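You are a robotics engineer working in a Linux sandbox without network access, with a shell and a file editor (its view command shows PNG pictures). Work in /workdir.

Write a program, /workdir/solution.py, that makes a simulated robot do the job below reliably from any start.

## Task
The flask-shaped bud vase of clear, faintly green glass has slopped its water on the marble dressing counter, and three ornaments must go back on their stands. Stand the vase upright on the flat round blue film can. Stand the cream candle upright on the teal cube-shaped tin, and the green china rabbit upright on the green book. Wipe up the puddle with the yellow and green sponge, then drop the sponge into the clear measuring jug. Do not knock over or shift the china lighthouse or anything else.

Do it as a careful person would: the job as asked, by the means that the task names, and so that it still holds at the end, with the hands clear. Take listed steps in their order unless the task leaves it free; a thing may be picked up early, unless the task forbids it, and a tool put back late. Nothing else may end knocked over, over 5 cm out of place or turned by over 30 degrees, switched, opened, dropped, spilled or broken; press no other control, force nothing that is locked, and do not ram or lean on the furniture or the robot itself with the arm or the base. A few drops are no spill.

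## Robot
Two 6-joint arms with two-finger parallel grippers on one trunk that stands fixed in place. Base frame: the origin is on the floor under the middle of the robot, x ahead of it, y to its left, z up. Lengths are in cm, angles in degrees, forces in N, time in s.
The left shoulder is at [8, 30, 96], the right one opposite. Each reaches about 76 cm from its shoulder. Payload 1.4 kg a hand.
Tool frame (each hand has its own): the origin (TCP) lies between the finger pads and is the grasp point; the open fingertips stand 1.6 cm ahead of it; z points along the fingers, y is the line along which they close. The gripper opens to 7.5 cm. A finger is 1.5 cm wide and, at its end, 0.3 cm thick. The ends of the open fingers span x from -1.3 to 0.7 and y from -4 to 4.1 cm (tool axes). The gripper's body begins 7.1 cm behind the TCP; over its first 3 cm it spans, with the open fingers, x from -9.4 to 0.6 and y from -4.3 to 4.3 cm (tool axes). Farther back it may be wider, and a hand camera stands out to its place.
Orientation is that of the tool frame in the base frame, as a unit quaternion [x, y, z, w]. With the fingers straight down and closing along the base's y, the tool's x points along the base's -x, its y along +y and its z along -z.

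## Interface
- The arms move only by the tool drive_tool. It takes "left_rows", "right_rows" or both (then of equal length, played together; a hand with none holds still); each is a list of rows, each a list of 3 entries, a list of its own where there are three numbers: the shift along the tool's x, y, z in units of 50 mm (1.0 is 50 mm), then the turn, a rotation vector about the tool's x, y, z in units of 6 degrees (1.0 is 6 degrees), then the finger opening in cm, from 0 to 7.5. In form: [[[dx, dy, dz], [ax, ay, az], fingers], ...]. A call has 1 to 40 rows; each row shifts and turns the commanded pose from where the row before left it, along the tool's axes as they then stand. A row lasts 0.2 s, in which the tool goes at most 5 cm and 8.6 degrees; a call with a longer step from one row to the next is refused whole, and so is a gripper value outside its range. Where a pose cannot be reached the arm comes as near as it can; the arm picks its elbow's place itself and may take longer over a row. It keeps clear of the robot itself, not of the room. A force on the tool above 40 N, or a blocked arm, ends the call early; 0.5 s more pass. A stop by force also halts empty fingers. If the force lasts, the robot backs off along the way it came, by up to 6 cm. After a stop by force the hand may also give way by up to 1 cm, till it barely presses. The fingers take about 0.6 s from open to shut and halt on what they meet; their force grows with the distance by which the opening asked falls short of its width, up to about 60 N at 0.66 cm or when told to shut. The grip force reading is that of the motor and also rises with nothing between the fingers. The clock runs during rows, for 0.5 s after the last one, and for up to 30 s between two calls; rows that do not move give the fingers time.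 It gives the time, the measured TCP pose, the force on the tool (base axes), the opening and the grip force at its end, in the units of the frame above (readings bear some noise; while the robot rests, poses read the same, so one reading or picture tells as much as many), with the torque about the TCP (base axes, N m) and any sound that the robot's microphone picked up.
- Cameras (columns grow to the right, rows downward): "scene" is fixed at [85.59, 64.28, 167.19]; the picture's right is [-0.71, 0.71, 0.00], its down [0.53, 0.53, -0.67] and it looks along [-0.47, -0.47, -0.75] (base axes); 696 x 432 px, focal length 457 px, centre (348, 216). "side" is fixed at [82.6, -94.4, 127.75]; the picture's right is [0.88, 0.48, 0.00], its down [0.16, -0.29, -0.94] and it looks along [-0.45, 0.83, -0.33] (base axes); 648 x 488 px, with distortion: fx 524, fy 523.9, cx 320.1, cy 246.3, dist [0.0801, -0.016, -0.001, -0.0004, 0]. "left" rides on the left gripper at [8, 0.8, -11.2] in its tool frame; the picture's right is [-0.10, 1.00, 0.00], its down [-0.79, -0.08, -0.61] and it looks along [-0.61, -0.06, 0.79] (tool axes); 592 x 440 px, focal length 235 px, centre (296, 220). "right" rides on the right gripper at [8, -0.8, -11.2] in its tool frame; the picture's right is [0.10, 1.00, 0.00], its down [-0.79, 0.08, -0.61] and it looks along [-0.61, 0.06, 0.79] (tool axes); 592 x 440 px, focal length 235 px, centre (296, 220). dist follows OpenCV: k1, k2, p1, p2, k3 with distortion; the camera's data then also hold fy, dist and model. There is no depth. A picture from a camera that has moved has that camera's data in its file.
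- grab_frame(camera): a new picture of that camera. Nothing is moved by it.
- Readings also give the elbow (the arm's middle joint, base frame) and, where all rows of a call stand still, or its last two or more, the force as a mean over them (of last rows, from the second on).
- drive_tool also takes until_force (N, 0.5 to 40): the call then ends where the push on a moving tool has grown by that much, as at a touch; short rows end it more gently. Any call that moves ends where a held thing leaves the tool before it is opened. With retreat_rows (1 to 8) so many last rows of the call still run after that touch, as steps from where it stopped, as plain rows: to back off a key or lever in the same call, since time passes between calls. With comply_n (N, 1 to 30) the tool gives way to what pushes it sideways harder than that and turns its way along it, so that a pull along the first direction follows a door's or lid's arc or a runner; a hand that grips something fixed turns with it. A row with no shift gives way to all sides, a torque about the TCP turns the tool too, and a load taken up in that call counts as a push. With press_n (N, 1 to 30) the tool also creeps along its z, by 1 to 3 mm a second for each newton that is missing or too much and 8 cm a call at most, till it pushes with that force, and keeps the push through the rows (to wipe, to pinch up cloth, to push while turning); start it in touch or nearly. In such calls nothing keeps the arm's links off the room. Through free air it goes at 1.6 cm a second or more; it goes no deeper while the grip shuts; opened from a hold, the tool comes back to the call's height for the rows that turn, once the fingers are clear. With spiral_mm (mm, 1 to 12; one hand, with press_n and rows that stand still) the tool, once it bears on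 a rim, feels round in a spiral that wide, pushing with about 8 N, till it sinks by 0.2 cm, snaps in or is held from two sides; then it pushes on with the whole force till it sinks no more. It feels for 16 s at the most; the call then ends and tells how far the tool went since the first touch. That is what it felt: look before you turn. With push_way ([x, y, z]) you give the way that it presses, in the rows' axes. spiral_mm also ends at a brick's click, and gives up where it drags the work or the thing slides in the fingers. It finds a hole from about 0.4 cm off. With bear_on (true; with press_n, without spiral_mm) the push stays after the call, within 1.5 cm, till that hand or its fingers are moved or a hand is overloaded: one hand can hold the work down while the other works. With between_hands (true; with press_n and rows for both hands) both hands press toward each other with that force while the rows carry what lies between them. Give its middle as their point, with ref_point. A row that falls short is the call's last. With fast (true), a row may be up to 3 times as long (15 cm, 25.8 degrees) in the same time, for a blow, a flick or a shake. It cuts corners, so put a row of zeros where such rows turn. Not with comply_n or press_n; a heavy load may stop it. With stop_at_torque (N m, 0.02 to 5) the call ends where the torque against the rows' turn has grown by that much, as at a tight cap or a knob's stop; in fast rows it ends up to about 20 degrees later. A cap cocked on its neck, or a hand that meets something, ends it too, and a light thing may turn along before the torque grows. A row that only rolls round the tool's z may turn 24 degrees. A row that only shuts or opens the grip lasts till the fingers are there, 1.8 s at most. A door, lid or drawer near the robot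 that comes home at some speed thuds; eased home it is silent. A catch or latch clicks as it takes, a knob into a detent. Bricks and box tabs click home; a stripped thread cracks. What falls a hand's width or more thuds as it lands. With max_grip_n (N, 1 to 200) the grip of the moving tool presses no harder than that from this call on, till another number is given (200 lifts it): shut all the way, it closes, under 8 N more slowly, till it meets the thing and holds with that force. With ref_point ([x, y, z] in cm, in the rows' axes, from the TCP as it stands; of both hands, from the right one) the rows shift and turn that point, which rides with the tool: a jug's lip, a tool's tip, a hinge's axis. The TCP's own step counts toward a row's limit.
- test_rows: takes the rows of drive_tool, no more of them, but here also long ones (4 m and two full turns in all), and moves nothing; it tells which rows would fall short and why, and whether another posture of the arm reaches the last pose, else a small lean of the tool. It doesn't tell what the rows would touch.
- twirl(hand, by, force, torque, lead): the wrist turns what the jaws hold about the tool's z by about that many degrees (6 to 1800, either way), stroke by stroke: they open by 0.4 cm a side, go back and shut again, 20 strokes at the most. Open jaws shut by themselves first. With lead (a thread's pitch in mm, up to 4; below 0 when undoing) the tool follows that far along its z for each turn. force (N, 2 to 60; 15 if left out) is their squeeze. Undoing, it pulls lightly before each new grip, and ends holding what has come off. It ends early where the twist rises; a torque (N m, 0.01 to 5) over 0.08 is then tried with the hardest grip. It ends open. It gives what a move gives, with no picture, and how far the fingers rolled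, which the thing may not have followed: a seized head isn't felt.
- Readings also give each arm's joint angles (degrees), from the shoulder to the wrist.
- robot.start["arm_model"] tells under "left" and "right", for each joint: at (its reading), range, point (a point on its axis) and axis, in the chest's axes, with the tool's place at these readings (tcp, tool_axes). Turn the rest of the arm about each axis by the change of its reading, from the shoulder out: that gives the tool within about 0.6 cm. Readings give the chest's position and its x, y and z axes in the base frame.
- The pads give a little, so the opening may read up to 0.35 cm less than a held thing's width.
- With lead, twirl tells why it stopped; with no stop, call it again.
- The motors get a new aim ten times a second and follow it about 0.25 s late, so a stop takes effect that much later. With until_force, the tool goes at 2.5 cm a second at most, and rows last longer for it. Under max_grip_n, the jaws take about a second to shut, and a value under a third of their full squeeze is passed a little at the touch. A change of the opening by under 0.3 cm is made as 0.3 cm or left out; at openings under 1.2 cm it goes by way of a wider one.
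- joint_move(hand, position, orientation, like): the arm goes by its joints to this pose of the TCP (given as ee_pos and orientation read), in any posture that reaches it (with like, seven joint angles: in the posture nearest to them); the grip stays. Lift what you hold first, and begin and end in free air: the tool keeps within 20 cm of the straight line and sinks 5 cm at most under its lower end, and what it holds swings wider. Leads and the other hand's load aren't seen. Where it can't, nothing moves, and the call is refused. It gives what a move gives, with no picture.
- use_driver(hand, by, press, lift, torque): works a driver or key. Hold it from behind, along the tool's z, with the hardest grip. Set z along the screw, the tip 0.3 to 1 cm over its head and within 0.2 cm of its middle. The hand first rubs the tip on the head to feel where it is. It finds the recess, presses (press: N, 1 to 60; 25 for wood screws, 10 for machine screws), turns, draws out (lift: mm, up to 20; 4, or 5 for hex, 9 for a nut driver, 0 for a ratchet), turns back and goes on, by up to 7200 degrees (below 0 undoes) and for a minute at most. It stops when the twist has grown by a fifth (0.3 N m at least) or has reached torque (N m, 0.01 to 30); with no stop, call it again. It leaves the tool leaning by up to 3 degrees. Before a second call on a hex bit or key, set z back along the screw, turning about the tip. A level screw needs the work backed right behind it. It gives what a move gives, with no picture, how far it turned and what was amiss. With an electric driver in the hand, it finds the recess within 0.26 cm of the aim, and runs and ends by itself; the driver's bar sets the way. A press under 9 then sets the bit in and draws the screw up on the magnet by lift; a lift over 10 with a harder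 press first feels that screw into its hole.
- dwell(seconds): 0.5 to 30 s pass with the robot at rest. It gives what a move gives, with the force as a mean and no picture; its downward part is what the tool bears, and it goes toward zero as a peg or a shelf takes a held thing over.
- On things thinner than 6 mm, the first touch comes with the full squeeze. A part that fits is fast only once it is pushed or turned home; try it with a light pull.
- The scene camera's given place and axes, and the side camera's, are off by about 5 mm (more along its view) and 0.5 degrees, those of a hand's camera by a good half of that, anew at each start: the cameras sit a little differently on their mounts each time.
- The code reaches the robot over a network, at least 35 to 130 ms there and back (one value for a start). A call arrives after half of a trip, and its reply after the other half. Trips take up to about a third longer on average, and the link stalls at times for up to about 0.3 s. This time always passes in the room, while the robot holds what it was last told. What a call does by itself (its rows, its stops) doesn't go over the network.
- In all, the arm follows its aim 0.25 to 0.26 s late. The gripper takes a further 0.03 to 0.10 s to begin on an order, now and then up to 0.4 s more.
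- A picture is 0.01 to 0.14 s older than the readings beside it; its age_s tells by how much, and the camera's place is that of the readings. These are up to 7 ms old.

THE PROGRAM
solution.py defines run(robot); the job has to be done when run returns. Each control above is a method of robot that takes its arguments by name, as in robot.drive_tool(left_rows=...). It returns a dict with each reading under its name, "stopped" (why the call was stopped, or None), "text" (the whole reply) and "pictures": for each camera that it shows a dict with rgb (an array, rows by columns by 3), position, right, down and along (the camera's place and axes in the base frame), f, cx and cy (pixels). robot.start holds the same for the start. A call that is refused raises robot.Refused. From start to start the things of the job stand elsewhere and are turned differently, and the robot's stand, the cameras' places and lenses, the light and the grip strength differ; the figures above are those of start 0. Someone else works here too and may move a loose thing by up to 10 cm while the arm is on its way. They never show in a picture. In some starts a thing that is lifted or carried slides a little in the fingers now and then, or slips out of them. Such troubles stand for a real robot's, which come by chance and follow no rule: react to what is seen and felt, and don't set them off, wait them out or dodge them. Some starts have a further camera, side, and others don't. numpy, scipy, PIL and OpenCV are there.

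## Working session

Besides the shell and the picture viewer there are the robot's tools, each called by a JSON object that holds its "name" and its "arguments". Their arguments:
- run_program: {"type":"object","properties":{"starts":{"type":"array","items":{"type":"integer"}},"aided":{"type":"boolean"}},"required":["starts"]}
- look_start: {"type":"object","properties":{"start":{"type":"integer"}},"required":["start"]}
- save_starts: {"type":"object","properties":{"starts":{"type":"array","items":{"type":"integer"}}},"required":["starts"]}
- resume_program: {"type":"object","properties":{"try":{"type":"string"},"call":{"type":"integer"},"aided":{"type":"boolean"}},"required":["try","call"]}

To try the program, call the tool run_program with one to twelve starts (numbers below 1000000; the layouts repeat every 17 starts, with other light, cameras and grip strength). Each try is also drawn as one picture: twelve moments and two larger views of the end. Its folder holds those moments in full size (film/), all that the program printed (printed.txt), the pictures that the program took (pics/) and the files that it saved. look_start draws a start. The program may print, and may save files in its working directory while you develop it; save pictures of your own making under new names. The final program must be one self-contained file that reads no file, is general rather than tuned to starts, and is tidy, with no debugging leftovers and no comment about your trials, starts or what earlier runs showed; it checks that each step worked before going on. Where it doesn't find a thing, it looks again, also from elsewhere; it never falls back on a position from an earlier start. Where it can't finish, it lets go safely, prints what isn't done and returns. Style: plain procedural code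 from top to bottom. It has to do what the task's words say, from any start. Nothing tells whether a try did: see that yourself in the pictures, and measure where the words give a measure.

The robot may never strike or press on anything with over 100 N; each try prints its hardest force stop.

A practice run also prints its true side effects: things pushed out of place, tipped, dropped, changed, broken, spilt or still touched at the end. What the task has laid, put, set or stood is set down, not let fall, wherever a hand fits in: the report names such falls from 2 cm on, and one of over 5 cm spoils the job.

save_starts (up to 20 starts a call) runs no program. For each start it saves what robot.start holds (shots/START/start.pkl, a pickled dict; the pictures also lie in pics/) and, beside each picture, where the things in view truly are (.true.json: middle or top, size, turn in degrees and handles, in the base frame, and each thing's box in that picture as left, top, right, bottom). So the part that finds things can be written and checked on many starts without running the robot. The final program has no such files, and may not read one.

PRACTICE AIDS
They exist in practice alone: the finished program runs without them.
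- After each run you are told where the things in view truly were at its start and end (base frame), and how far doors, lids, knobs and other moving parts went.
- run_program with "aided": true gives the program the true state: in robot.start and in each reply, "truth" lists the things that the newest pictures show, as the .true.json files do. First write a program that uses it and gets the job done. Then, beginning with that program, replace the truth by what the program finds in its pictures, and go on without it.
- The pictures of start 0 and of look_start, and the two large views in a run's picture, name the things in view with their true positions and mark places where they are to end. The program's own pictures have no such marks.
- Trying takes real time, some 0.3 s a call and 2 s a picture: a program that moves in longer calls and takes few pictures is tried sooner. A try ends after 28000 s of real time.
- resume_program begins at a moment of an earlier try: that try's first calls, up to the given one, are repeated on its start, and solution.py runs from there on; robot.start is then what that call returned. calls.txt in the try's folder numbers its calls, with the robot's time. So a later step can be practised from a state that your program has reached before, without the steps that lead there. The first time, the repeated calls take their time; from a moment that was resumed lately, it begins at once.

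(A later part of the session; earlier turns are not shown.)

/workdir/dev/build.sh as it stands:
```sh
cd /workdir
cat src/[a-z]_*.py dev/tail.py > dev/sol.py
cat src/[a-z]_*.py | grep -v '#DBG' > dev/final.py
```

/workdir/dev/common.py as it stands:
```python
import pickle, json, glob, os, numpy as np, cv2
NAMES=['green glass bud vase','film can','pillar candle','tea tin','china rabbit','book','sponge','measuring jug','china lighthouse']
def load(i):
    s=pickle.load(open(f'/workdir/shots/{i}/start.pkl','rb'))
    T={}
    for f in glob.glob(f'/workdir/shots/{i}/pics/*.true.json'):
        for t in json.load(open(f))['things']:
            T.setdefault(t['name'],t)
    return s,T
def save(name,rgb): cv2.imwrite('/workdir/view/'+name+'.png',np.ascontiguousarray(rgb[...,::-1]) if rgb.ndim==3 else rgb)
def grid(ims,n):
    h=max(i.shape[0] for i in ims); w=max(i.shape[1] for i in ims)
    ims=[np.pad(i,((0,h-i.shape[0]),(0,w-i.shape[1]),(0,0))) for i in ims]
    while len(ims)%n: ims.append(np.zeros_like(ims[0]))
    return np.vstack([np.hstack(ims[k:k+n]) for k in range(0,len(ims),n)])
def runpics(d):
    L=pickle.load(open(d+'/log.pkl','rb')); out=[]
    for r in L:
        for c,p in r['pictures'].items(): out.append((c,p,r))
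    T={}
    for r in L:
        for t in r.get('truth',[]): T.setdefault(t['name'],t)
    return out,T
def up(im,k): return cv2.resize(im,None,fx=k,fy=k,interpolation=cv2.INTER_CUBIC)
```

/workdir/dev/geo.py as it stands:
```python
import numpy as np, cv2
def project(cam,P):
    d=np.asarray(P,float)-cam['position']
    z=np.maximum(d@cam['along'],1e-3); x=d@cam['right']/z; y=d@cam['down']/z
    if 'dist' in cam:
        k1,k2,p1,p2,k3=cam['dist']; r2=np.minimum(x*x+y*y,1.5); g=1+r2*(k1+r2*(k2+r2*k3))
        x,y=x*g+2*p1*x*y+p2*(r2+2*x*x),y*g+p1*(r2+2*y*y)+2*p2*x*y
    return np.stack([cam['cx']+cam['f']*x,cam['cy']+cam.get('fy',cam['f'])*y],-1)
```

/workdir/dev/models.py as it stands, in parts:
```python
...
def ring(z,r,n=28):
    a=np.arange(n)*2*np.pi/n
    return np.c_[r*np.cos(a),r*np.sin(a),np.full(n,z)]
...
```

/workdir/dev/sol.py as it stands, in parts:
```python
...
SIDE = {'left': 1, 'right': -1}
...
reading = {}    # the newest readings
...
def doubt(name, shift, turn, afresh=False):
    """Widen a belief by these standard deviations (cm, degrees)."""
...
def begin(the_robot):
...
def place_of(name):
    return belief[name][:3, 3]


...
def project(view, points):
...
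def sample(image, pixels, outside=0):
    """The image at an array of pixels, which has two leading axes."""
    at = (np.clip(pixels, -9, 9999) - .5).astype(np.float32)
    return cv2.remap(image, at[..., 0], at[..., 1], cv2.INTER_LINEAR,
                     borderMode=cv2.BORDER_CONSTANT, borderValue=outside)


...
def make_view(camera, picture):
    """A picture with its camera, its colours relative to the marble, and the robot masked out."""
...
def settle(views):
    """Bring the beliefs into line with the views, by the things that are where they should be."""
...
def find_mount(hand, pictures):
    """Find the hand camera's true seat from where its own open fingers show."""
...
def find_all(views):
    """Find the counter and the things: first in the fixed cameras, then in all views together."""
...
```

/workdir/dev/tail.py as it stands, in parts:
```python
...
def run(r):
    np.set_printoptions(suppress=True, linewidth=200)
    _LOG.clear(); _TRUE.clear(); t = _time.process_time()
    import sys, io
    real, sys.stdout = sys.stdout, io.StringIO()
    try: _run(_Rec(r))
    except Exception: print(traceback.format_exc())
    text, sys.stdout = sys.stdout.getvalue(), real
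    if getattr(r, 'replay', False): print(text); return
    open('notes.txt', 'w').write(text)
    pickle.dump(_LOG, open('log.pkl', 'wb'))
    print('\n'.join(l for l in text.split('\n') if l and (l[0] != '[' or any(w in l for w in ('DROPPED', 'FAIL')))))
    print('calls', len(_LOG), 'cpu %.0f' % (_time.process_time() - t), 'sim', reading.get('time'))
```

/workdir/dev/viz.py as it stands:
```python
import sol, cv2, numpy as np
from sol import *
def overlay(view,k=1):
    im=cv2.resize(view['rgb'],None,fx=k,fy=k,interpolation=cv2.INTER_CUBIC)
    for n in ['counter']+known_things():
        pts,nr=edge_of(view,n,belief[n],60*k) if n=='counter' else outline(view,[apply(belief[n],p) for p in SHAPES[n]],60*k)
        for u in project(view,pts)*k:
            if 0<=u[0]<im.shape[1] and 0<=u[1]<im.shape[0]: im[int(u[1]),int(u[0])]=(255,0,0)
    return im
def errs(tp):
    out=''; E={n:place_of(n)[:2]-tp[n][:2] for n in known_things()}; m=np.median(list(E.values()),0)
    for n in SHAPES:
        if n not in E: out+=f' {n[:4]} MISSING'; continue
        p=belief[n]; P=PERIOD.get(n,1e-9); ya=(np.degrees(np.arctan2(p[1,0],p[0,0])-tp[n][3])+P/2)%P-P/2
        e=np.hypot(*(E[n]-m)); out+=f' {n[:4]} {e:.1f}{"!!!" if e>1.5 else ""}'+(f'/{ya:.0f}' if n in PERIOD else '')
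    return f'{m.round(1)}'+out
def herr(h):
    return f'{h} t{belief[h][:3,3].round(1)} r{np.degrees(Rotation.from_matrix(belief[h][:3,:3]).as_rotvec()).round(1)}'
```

```bash
cd /workdir; ls runs/006_start0; head -c 7000 runs/006_start0/printed.txt; 
```

```text
calls.txt
film
film.png
pics
printed.txt
solution.py
[7]   look leriscsi  book:0.8 can:0.8 tin:0.8 spon:0.9 rabb:0.5 vase:0.8 cand:0.7 ligh:0.6 jug:0.8 | [0.6 0.1 0.2] [ 1.3 -2.9  1.6]
[7] PLAN vase left cost 0.7 heading -30 tilt 49
[7]    travel left [47.9  1.8 97.6] worst 0.0
[10]   look lesc  book:0.7 can:0.8 tin:0.7 spon:1.0 rabb:0.5 vase:0.8 cand:0.7 ligh:0.6 jug:0.9 | [ 0.1 -0.1 -0.6] [ 0.9 -1.7  1.9]
[12]   look le  vase:0.6 cand:0.7 ligh:0.7 | [-0.  -0.2 -0.6] [ 0.9 -1.4  1.9]
[14]   look le  tin:1.0 vase:0.7 cand:0.9 ligh:0.7 | [-0.  -0.1 -0.7] [ 1.  -1.3  2.1]
[16]   look le  book:0.7 tin:1.0 vase:0.7 ligh:0.8 | [ 0.1 -0.1 -0.6] [ 1.  -1.5  2.2]
[16]    before grip [55.6  -2.48 90.09] w 7.49 g 0.0 F [-8.4, 4.3, -0.1] 
[17]    gripped [55.9  -2.57 90.31] w 3.56 g 22.1 F [-4.5, 2.6, -0.4] 
[18]    lifted [55.32 -2.13 91.84] w 3.56 g 21.3 F [1.5, -1.4, -2.8] true [54.8, -2.2, 88.9] tilt 4 foot [82.2, 95.7]
[19]   look le  tin:0.9 vase:0.6[0.1,0.4,0.2] ligh:0.8 | [-0.  -0.1 -0.6] [ 1.  -1.2  2.7] lean 3
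[19]    travel left [55.3 11.9 95.7] worst 0.0
[20]    over [55.25 11.81 95.68] w 3.56 g 21.7 F [0.2, -0.6, -2.1] true [54.9, 11.8, 93.0] tilt 1 foot [86.4, 99.5]
[23]   look lescsi  book:0.8 can:0.8 tin:0.8 spon:0.8 rabb:0.6 vase:0.6[,0.3,0.1,-0.1] cand:0.6 ligh:0.6 jug:0.8 | [-0.2 -0.1 -0.5] [ 1.  -1.3  2.3] lean 2
[26]   look le  tin:0.9 vase:0.4[,0.2,0.2,-0.1] ligh:0.6 | [-0.2 -0.  -0.5] [ 1.  -1.4  2.4] lean 1
[26]    lower 1.83 [55.08 12.13 94.03] w 3.56 g 22.0 F [-0.7, 0.3, -2.0] true [54.7, 12.1, 91.3] tilt 2 foot [84.6, 97.9]
[27]    lower 1.83 [55.18 12.09 94.03] w 3.56 g 21.9 F [2.0, -1.3, -1.2] true [54.8, 12.1, 91.3] tilt 2 foot [84.6, 98.0]
[28]    lower 1.68 [55.2  12.09 93.88] w 3.56 g 21.8 F [2.6, -0.6, -0.5] true [54.8, 12.1, 91.1] tilt 3 foot [84.4, 97.8]
[29]    lower 1.42 [55.2  12.12 93.61] w 3.56 g 21.6 F [2.1, -0.4, 1.4] true [54.8, 12.1, 90.9] tilt 3 foot [84.2, 97.6]
[30]    lower 1.29 [55.2  12.03 93.48] w 3.56 g 21.1 F [1.3, 0.3, 0.1] true [54.9, 12.0, 90.8] tilt 3 foot [84.0, 97.5]
[31]    lower 0.86 [55.17 12.07 93.05] w 3.56 g 21.8 F [1.9, 0.5, 1.3] true [54.8, 12.1, 90.4] tilt 4 foot [83.6, 97.1]
[32]    lower 0.30 [55.25 12.07 92.49] w 3.56 g 21.4 F [-0.6, 0.3, 0.7] true [54.9, 12.0, 89.8] tilt 3 foot [83.1, 96.5]
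[33]    lower 0.08 [55.43 12.05 92.28] w 3.56 g 21.7 F [-1.7, 0.1, 0.3] true [55.1, 12.0, 89.6] tilt 4 foot [82.8, 96.4]
[34]    eased [55.41 12.04 92.32] w 3.56 g 22.2 F [-1.3, 1.4, -1.9] true [55.1, 12.0, 89.6] tilt 4 foot [82.8, 96.4]
[37]    follow vase was 0.32/1.00 new 0.14/1.00 [10.3 -5.3 -1.9]
[37]   look le  tin:0.9 vase:0.3 cand:0.9 ligh:0.7 | [-0.4 -0.  -0.6] [ 1.1 -1.2  2.2]
[37]    travel left [ 26.  32. 106.] worst 0.0
[41]   look lescsi  book:0.8 can:0.9 tin:0.8 spon:0.9 rabb:0.5 vase:0.5 cand:0.7 ligh:0.6 jug:0.8 | [-0.2  0.5 -0.2] [ 1.  -1.9  1.9]
[41] PLAN candle right cost 0.0 heading -20 tilt 28
[41]    travel right [ 39.4 -12.3  97.6] worst 0.0
[44]   look risc  book:0.7 can:0.9 tin:0.8 spon:1.0 rabb:0.5 vase:0.4 cand:0.5 ligh:0.6 jug:0.9 | [ 0.3 -0.7  0.3] [ 1.7  1.3 -2. ]
[47]   look ri  book:0.8 can:1.0 tin:0.9 rabb:0.5 vase:0.4 cand:0.8 ligh:0.5 | [ 0.3 -0.6  0.2] [ 1.6  1.3 -2. ]
[49]   look ri  book:0.8 can:1.0 tin:0.9 rabb:0.5 cand:0.6 ligh:0.5 | [ 0.4 -0.4  0.3] [ 1.6  1.3 -1.9]
[51]   look ri  book:0.8 tin:1.0 rabb:0.6 cand:0.6 | [ 0.3 -0.4  0.2] [ 1.7  1.5 -1.7]
[52]    before grip [ 44.24 -14.16  87.19] w 7.49 g 0.1 F [0.0, 0.6, 0.9] 
[53]    gripped [ 44.25 -14.15  87.03] w 5.08 g 21.6 F [-0.8, 0.1, 0.2] 
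[54]    lifted [ 43.49 -14.39  89.5 ] w 5.08 g 21.5 F [0.6, 0.0, -4.0] true [43.5, -14.7, 88.5] tilt 3 foot [83.3, 93.6]
[55]   look ri  book:0.8 tin:1.0 rabb:0.5 cand:0.7[,0.9,-0.,-0.8] ligh:0.0 | [ 0.3 -0.4  0.3] [ 2.   1.7 -1.5] lean 10
[55]    travel right [ 52.8 -28.6  99.1] worst 0.1
[57]    over [ 52.74 -28.44  99.06] w 5.08 g 21.6 F [-4.9, -0.2, -2.9] true [52.8, -28.0, 98.0] tilt 7 foot [92.7, 103.3]
[60]   look riscsi  book:0.8 can:0.9 tin:0.8 spon:0.8 rabb:0.5 vase:0.6 cand:0.8[0.,0.2,0.6] ligh:0.6 jug:0.8 | [ 0.5  0.2 -0.4] [-0.   4.  -1.4] lean 3
[63]   look ri  book:1.0 tin:1.0 cand:0.9[0.3,0.1,0.2] ligh:0.6 | [ 0.5  0.3 -0.1] [ 0.2  4.  -1.5] lean 1
[63]    lower 1.21 [ 53.86 -28.69  96.4 ] w 5.08 g 21.2 F [-2.4, -0.1, -2.2] true [54.0, -28.9, 95.1] tilt 4 foot [89.9, 100.4]
[64]    lower 1.32 [ 54.26 -28.72  96.5 ] w 5.08 g 21.0 F [2.7, 1.2, 1.2] true [54.5, -28.9, 95.2] tilt 5 foot [89.9, 100.5]
[65]    lower 0.89 [ 54.29 -28.69  96.07] w 5.08 g 21.0 F [3.4, 0.7, 1.8] true [54.5, -28.9, 94.8] tilt 5 foot [89.5, 100.1]
[66]    lower 0.46 [ 54.28 -28.71  95.64] w 5.08 g 21.6 F [0.3, 0.3, 0.3] true [54.5, -28.9, 94.4] tilt 5 foot [89.1, 99.6]
[67]    lower 0.29 [ 54.41 -28.77  95.47] w 5.08 g 21.7 F [2.0, 0.0, 3.0] true [54.6, -29.0, 94.2] tilt 4 foot [89.0, 99.4]
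[68]    lower 0.14 [ 54.71 -28.96  95.31] w 5.04 g 19.7 F [2.4, 0.7, 3.4] true [54.9, -29.2, 94.1] tilt 1 foot [89.0, 99.1]
[69]    lower 0.10 [ 54.81 -28.97  95.26] w 5.0 g 23.5 F [6.8, 2.1, 6.7] true [55.0, -29.2, 94.1] tilt 1 foot [89.0, 99.1]
[70]    lower 0.04 [ 54.93 -28.97  95.2 ] w 5.0 g 22.2 F [3.5, 1.6, 7.3] true [55.1, -29.2, 94.0] tilt 0 foot [89.0, 99.0]
[71]    eased [ 54.91 -28.96  95.24] w 5.0 g 22.1 F [-0.8, 1.0, 1.8] true [55.1, -29.2, 94.0] tilt 0 foot [89.0, 99.0]
[74]   look ri  book:1.0 tin:1.0 cand:0.9 ligh:0.6 | [ 0.4 -0.  -0. ] [ 0.3  3.7 -1.7]
[74]    travel right [ 26. -32. 106.] worst 0.0
[78]   look riscsi  book:0.7 can:0.8 tin:0.8 spon:0.8 rabb:0.6 vase:0.6 cand:0.5 ligh:0.5 jug:0.7 | [ 0.2  0.1 -0. ] [-1.   3.1 -0.2]
[78] PLAN rabbit right cost 2.7 heading 80 tilt 35
[78]    travel right [ 37.4 -33.4  95. ] worst 0.0
[81]    follow book was 0.37/0.73 new 0.49/0.82 [ 0.6 -0.4  0. ]
[81]   look risc  book:0.4 can:0.8 tin:0.8 spon:0.8 rabb:0.6 vase:0.6 cand:0.6 ligh:0.6 jug:0.7 | [-0.1 -0.3  0.2] [-2.3 -0.1  0.8]
[83]   look ri  can:0.9 tin:1.0 spon:0.7 rabb:0.8 vase:0.6 cand:0.6 jug:0.6 | [ 0.1 -0.1  0.2] [-2.6  0.1  1. ]
[85]   look ri  can:0.9 tin:1.0 spon:0.7 rabb:0.6 vase:0.7 cand:0.7 jug:0.5 | [ 0.2 -0.1  0.2] [-2.6  0.6  0.9]
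[88]   look ri  tin:1.0 spon:0.8 rabb:0.7 | [ 0.1 -0.1  0.1] [-3.   1.1  0.9]
[90]    before grip [ 39.03 -26.18  84.32] w 7.49 g 0.1 F [0.4, 0.1, -0.1] 
[91]    gripped [ 39.07 -26.05  84.4 ] w 4.79 g 21.8 F [-0.1, -0.4, 0.2] 
[92]    lifted [ 38.56 -25.99  87.56] w 4.79 g 21.8 F [1.1, -0.3, -2.6] true [38.2, -26.2, 89.2] tilt 1 foot [84.1, 94.3]
[93]   look ri  tin:0.9 spon:0.6 rabb:0.6[,0.3,0.4,-0.6] ligh:0.6 | [ 0.2 -0.1  0.2] [-2.7  1.2  1.1] lean 6
[93]    travel right [ 46.5 -47.8  90.9] worst 0.0
[94]    stopped: stopped in row 5 (right hand): the held thing left the tool; the commanded pose is now the measured one
[94]    over [ 42.22 -34.24  91.59] w 1.73 g 0.1 F [0.8, -0.5, 0.1] true [40.3, -29.4, 86.0] tilt 0 foot [81.0, 91.1]
[97]   look riscsi  book:0.7 can:0.8 tin:0.8 spon:0.8 rabb:-0.3[,1.9,-4.3,6.7] vase:0.5 cand:0.6 ligh:0.7 jug:0.8 | [ 0.1 -0.   0.3] [-2.6  0.5  1.2] lean 6
[97]    travel ri
```

View /workdir/runs/006_start0/film.png

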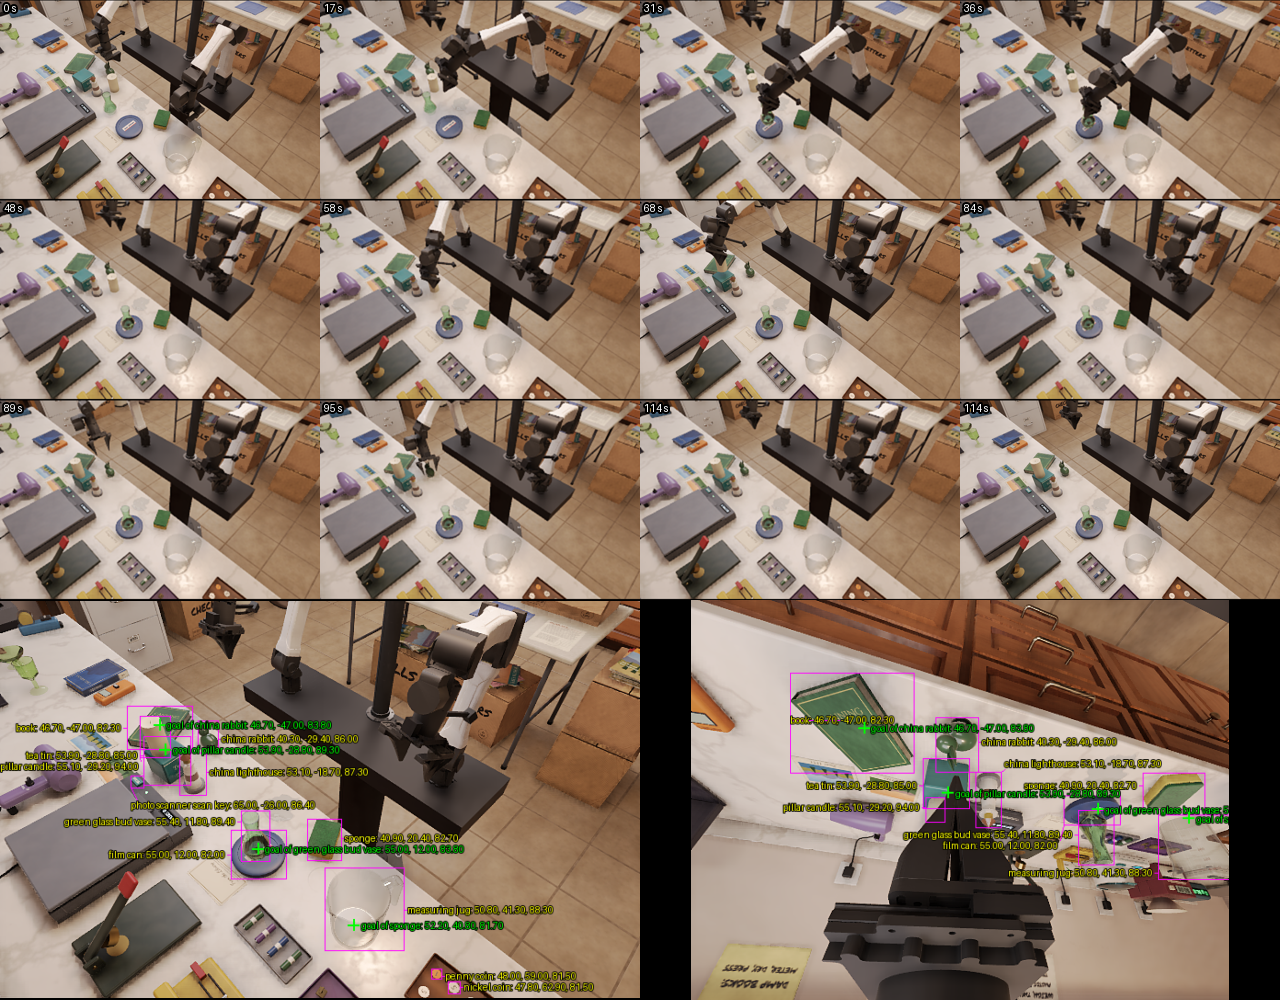

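```bash
cd /workdir; sed -i "s/if getattr(r, 'replay', False):/if type(r).__name__ == 'Replay':/" dev/tail.py; sh dev/build.sh; cd dev; cat > t_pud.py <<'E'
import time, sys, types, pickle
from viz import *
import common as C
from models import truth_poses
ims=[]
for run in sorted(C.glob.glob('/workdir/runs/005*')):
    P,T=C.runpics(run); t=time.time()
    begin(types.SimpleNamespace(start=P[0][2])); reading.update(P[4][2])
    for h in SIDE: find_mount(h,[p for c,p,r in P[:6] if c==h])
    views=[]
    for c,p,r in P[4:8]: reading.update(r); views.append(make_view(c,p))
    find_all(views)
    c,p,r=[x for x in P if x[0]=='left' and abs(x[2]['left_ee_pos'][1]-12)<3 and abs(x[2]['left_ee_pos'][0]-36)<2][0]
    reading.update(r); doubt('left',.5,1.5); v=make_view(c,p); settle([v])
    f=place_of('counter')[0]
    for v in [v]+views:
        xs=np.arange(f+26,f-1,-.15); ys=np.arange(22,-16,-.15)
        pts=grid(xs,ys,[81]).reshape(len(xs),len(ys),3)
        im=sample(v['rgb'].astype(np.float32),project(v,pts))
        m=np.percentile(im.reshape(-1,3),70,axis=0)
        ims.append(np.clip((im/m-.6)*480,0,255).astype(np.uint8))
C.save('a',C.grid(ims,5))
E
python3 t_pud.py
```

```text
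(no output)
```

View /workdir/view/a.png

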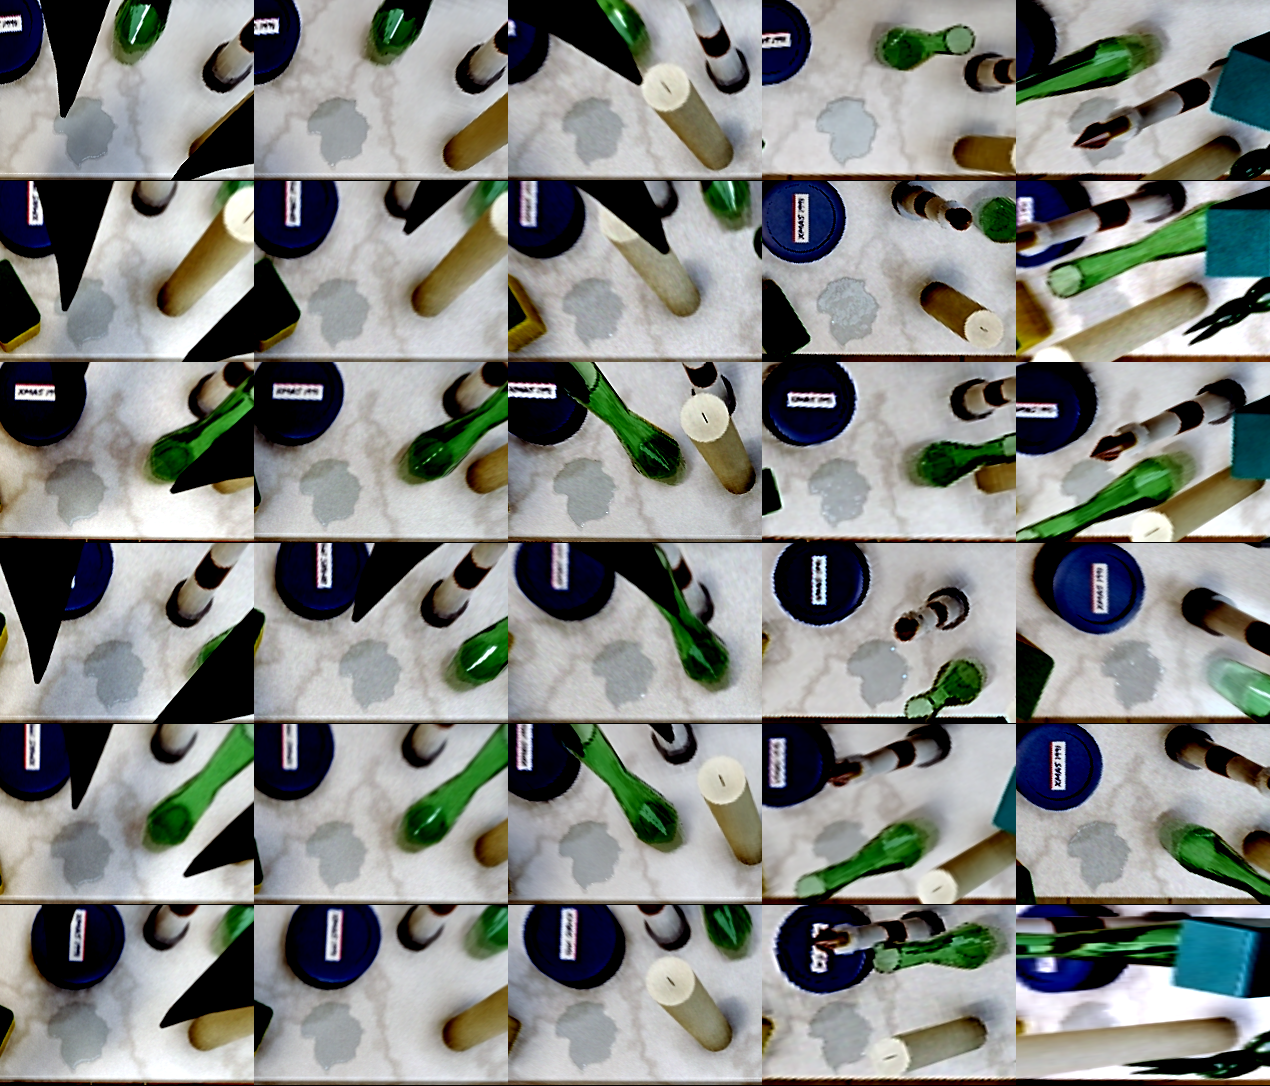

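```bash
cd /workdir/dev; cat > t_pud.py <<'E'
import time, sys, types, pickle
from viz import *
import common as C
from models import truth_poses
for run,yc in zip(sorted(C.glob.glob('/workdir/runs/005*')),(9.3,9.3,10.5,4.5,9.5,10)):
    P,T=C.runpics(run); t=time.time()
    begin(types.SimpleNamespace(start=P[0][2])); reading.update(P[4][2])
    for h in SIDE: find_mount(h,[p for c,p,r in P[:6] if c==h])
    views=[]
    for c,p,r in P[4:8]: reading.update(r); views.append(make_view(c,p))
    find_all(views); f=place_of('counter')[0]
    s=''
    for v in views[:3]:
        c=np.array([f+7,yc,81]); inn=np.vstack([ring(0,r,30) for r in (.5,1.5,2.3)])+c; out=np.vstack([ring(0,r,40) for r in (5.7,6.2)])+c
        a=np.median(sample(v['colour'],project(v,inn)[None])[0],0); b=np.median(sample(v['colour'],project(v,out)[None])[0],0)
        s+=f' {v["camera"]} {(a-b).round(3)} sd{sample(v["colour"],project(v,inn)[None])[0].std(0).round(3)}'
    print(s)
E
python3 t_pud.py
```

```text
 left [-0.012  0.008 -0.078] sd[0.002 0.002 0.006] right [-0.012  0.007 -0.079] sd[0.003 0.004 0.007] scene [-0.022  0.009 -0.044] sd[0.002 0.001 0.005]
 left [-0.014  0.004 -0.066] sd[0.003 0.003 0.006] right [-0.015  0.007 -0.065] sd[0.006 0.005 0.009] scene [-0.019  0.008 -0.05 ] sd[0.004 0.003 0.012]
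 left [-0.017  0.002 -0.075] sd[0.004 0.005 0.008] right [-0.017  0.002 -0.074] sd[0.004 0.004 0.008] scene [-0.014  0.009 -0.074] sd[0.002 0.004 0.01 ]
 left [-0.012  0.012 -0.072] sd[0.004 0.004 0.007] right [-0.013  0.01  -0.082] sd[0.003 0.004 0.008] scene [-0.012  0.01  -0.066] sd[0.002 0.002 0.006]
 left [-0.014  0.009 -0.057] sd[0.003 0.004 0.008] right [-0.015  0.008 -0.061] sd[0.002 0.002 0.005] scene [-0.011  0.01  -0.046] sd[0.069 0.083 0.124]
 left [-0.011  0.005 -0.07 ] sd[0.003 0.002 0.005] right [-0.014  0.007 -0.076] sd[0.003 0.003 0.005] scene [-0.013  0.004 -0.083] sd[0.004 0.003 0.005]
```

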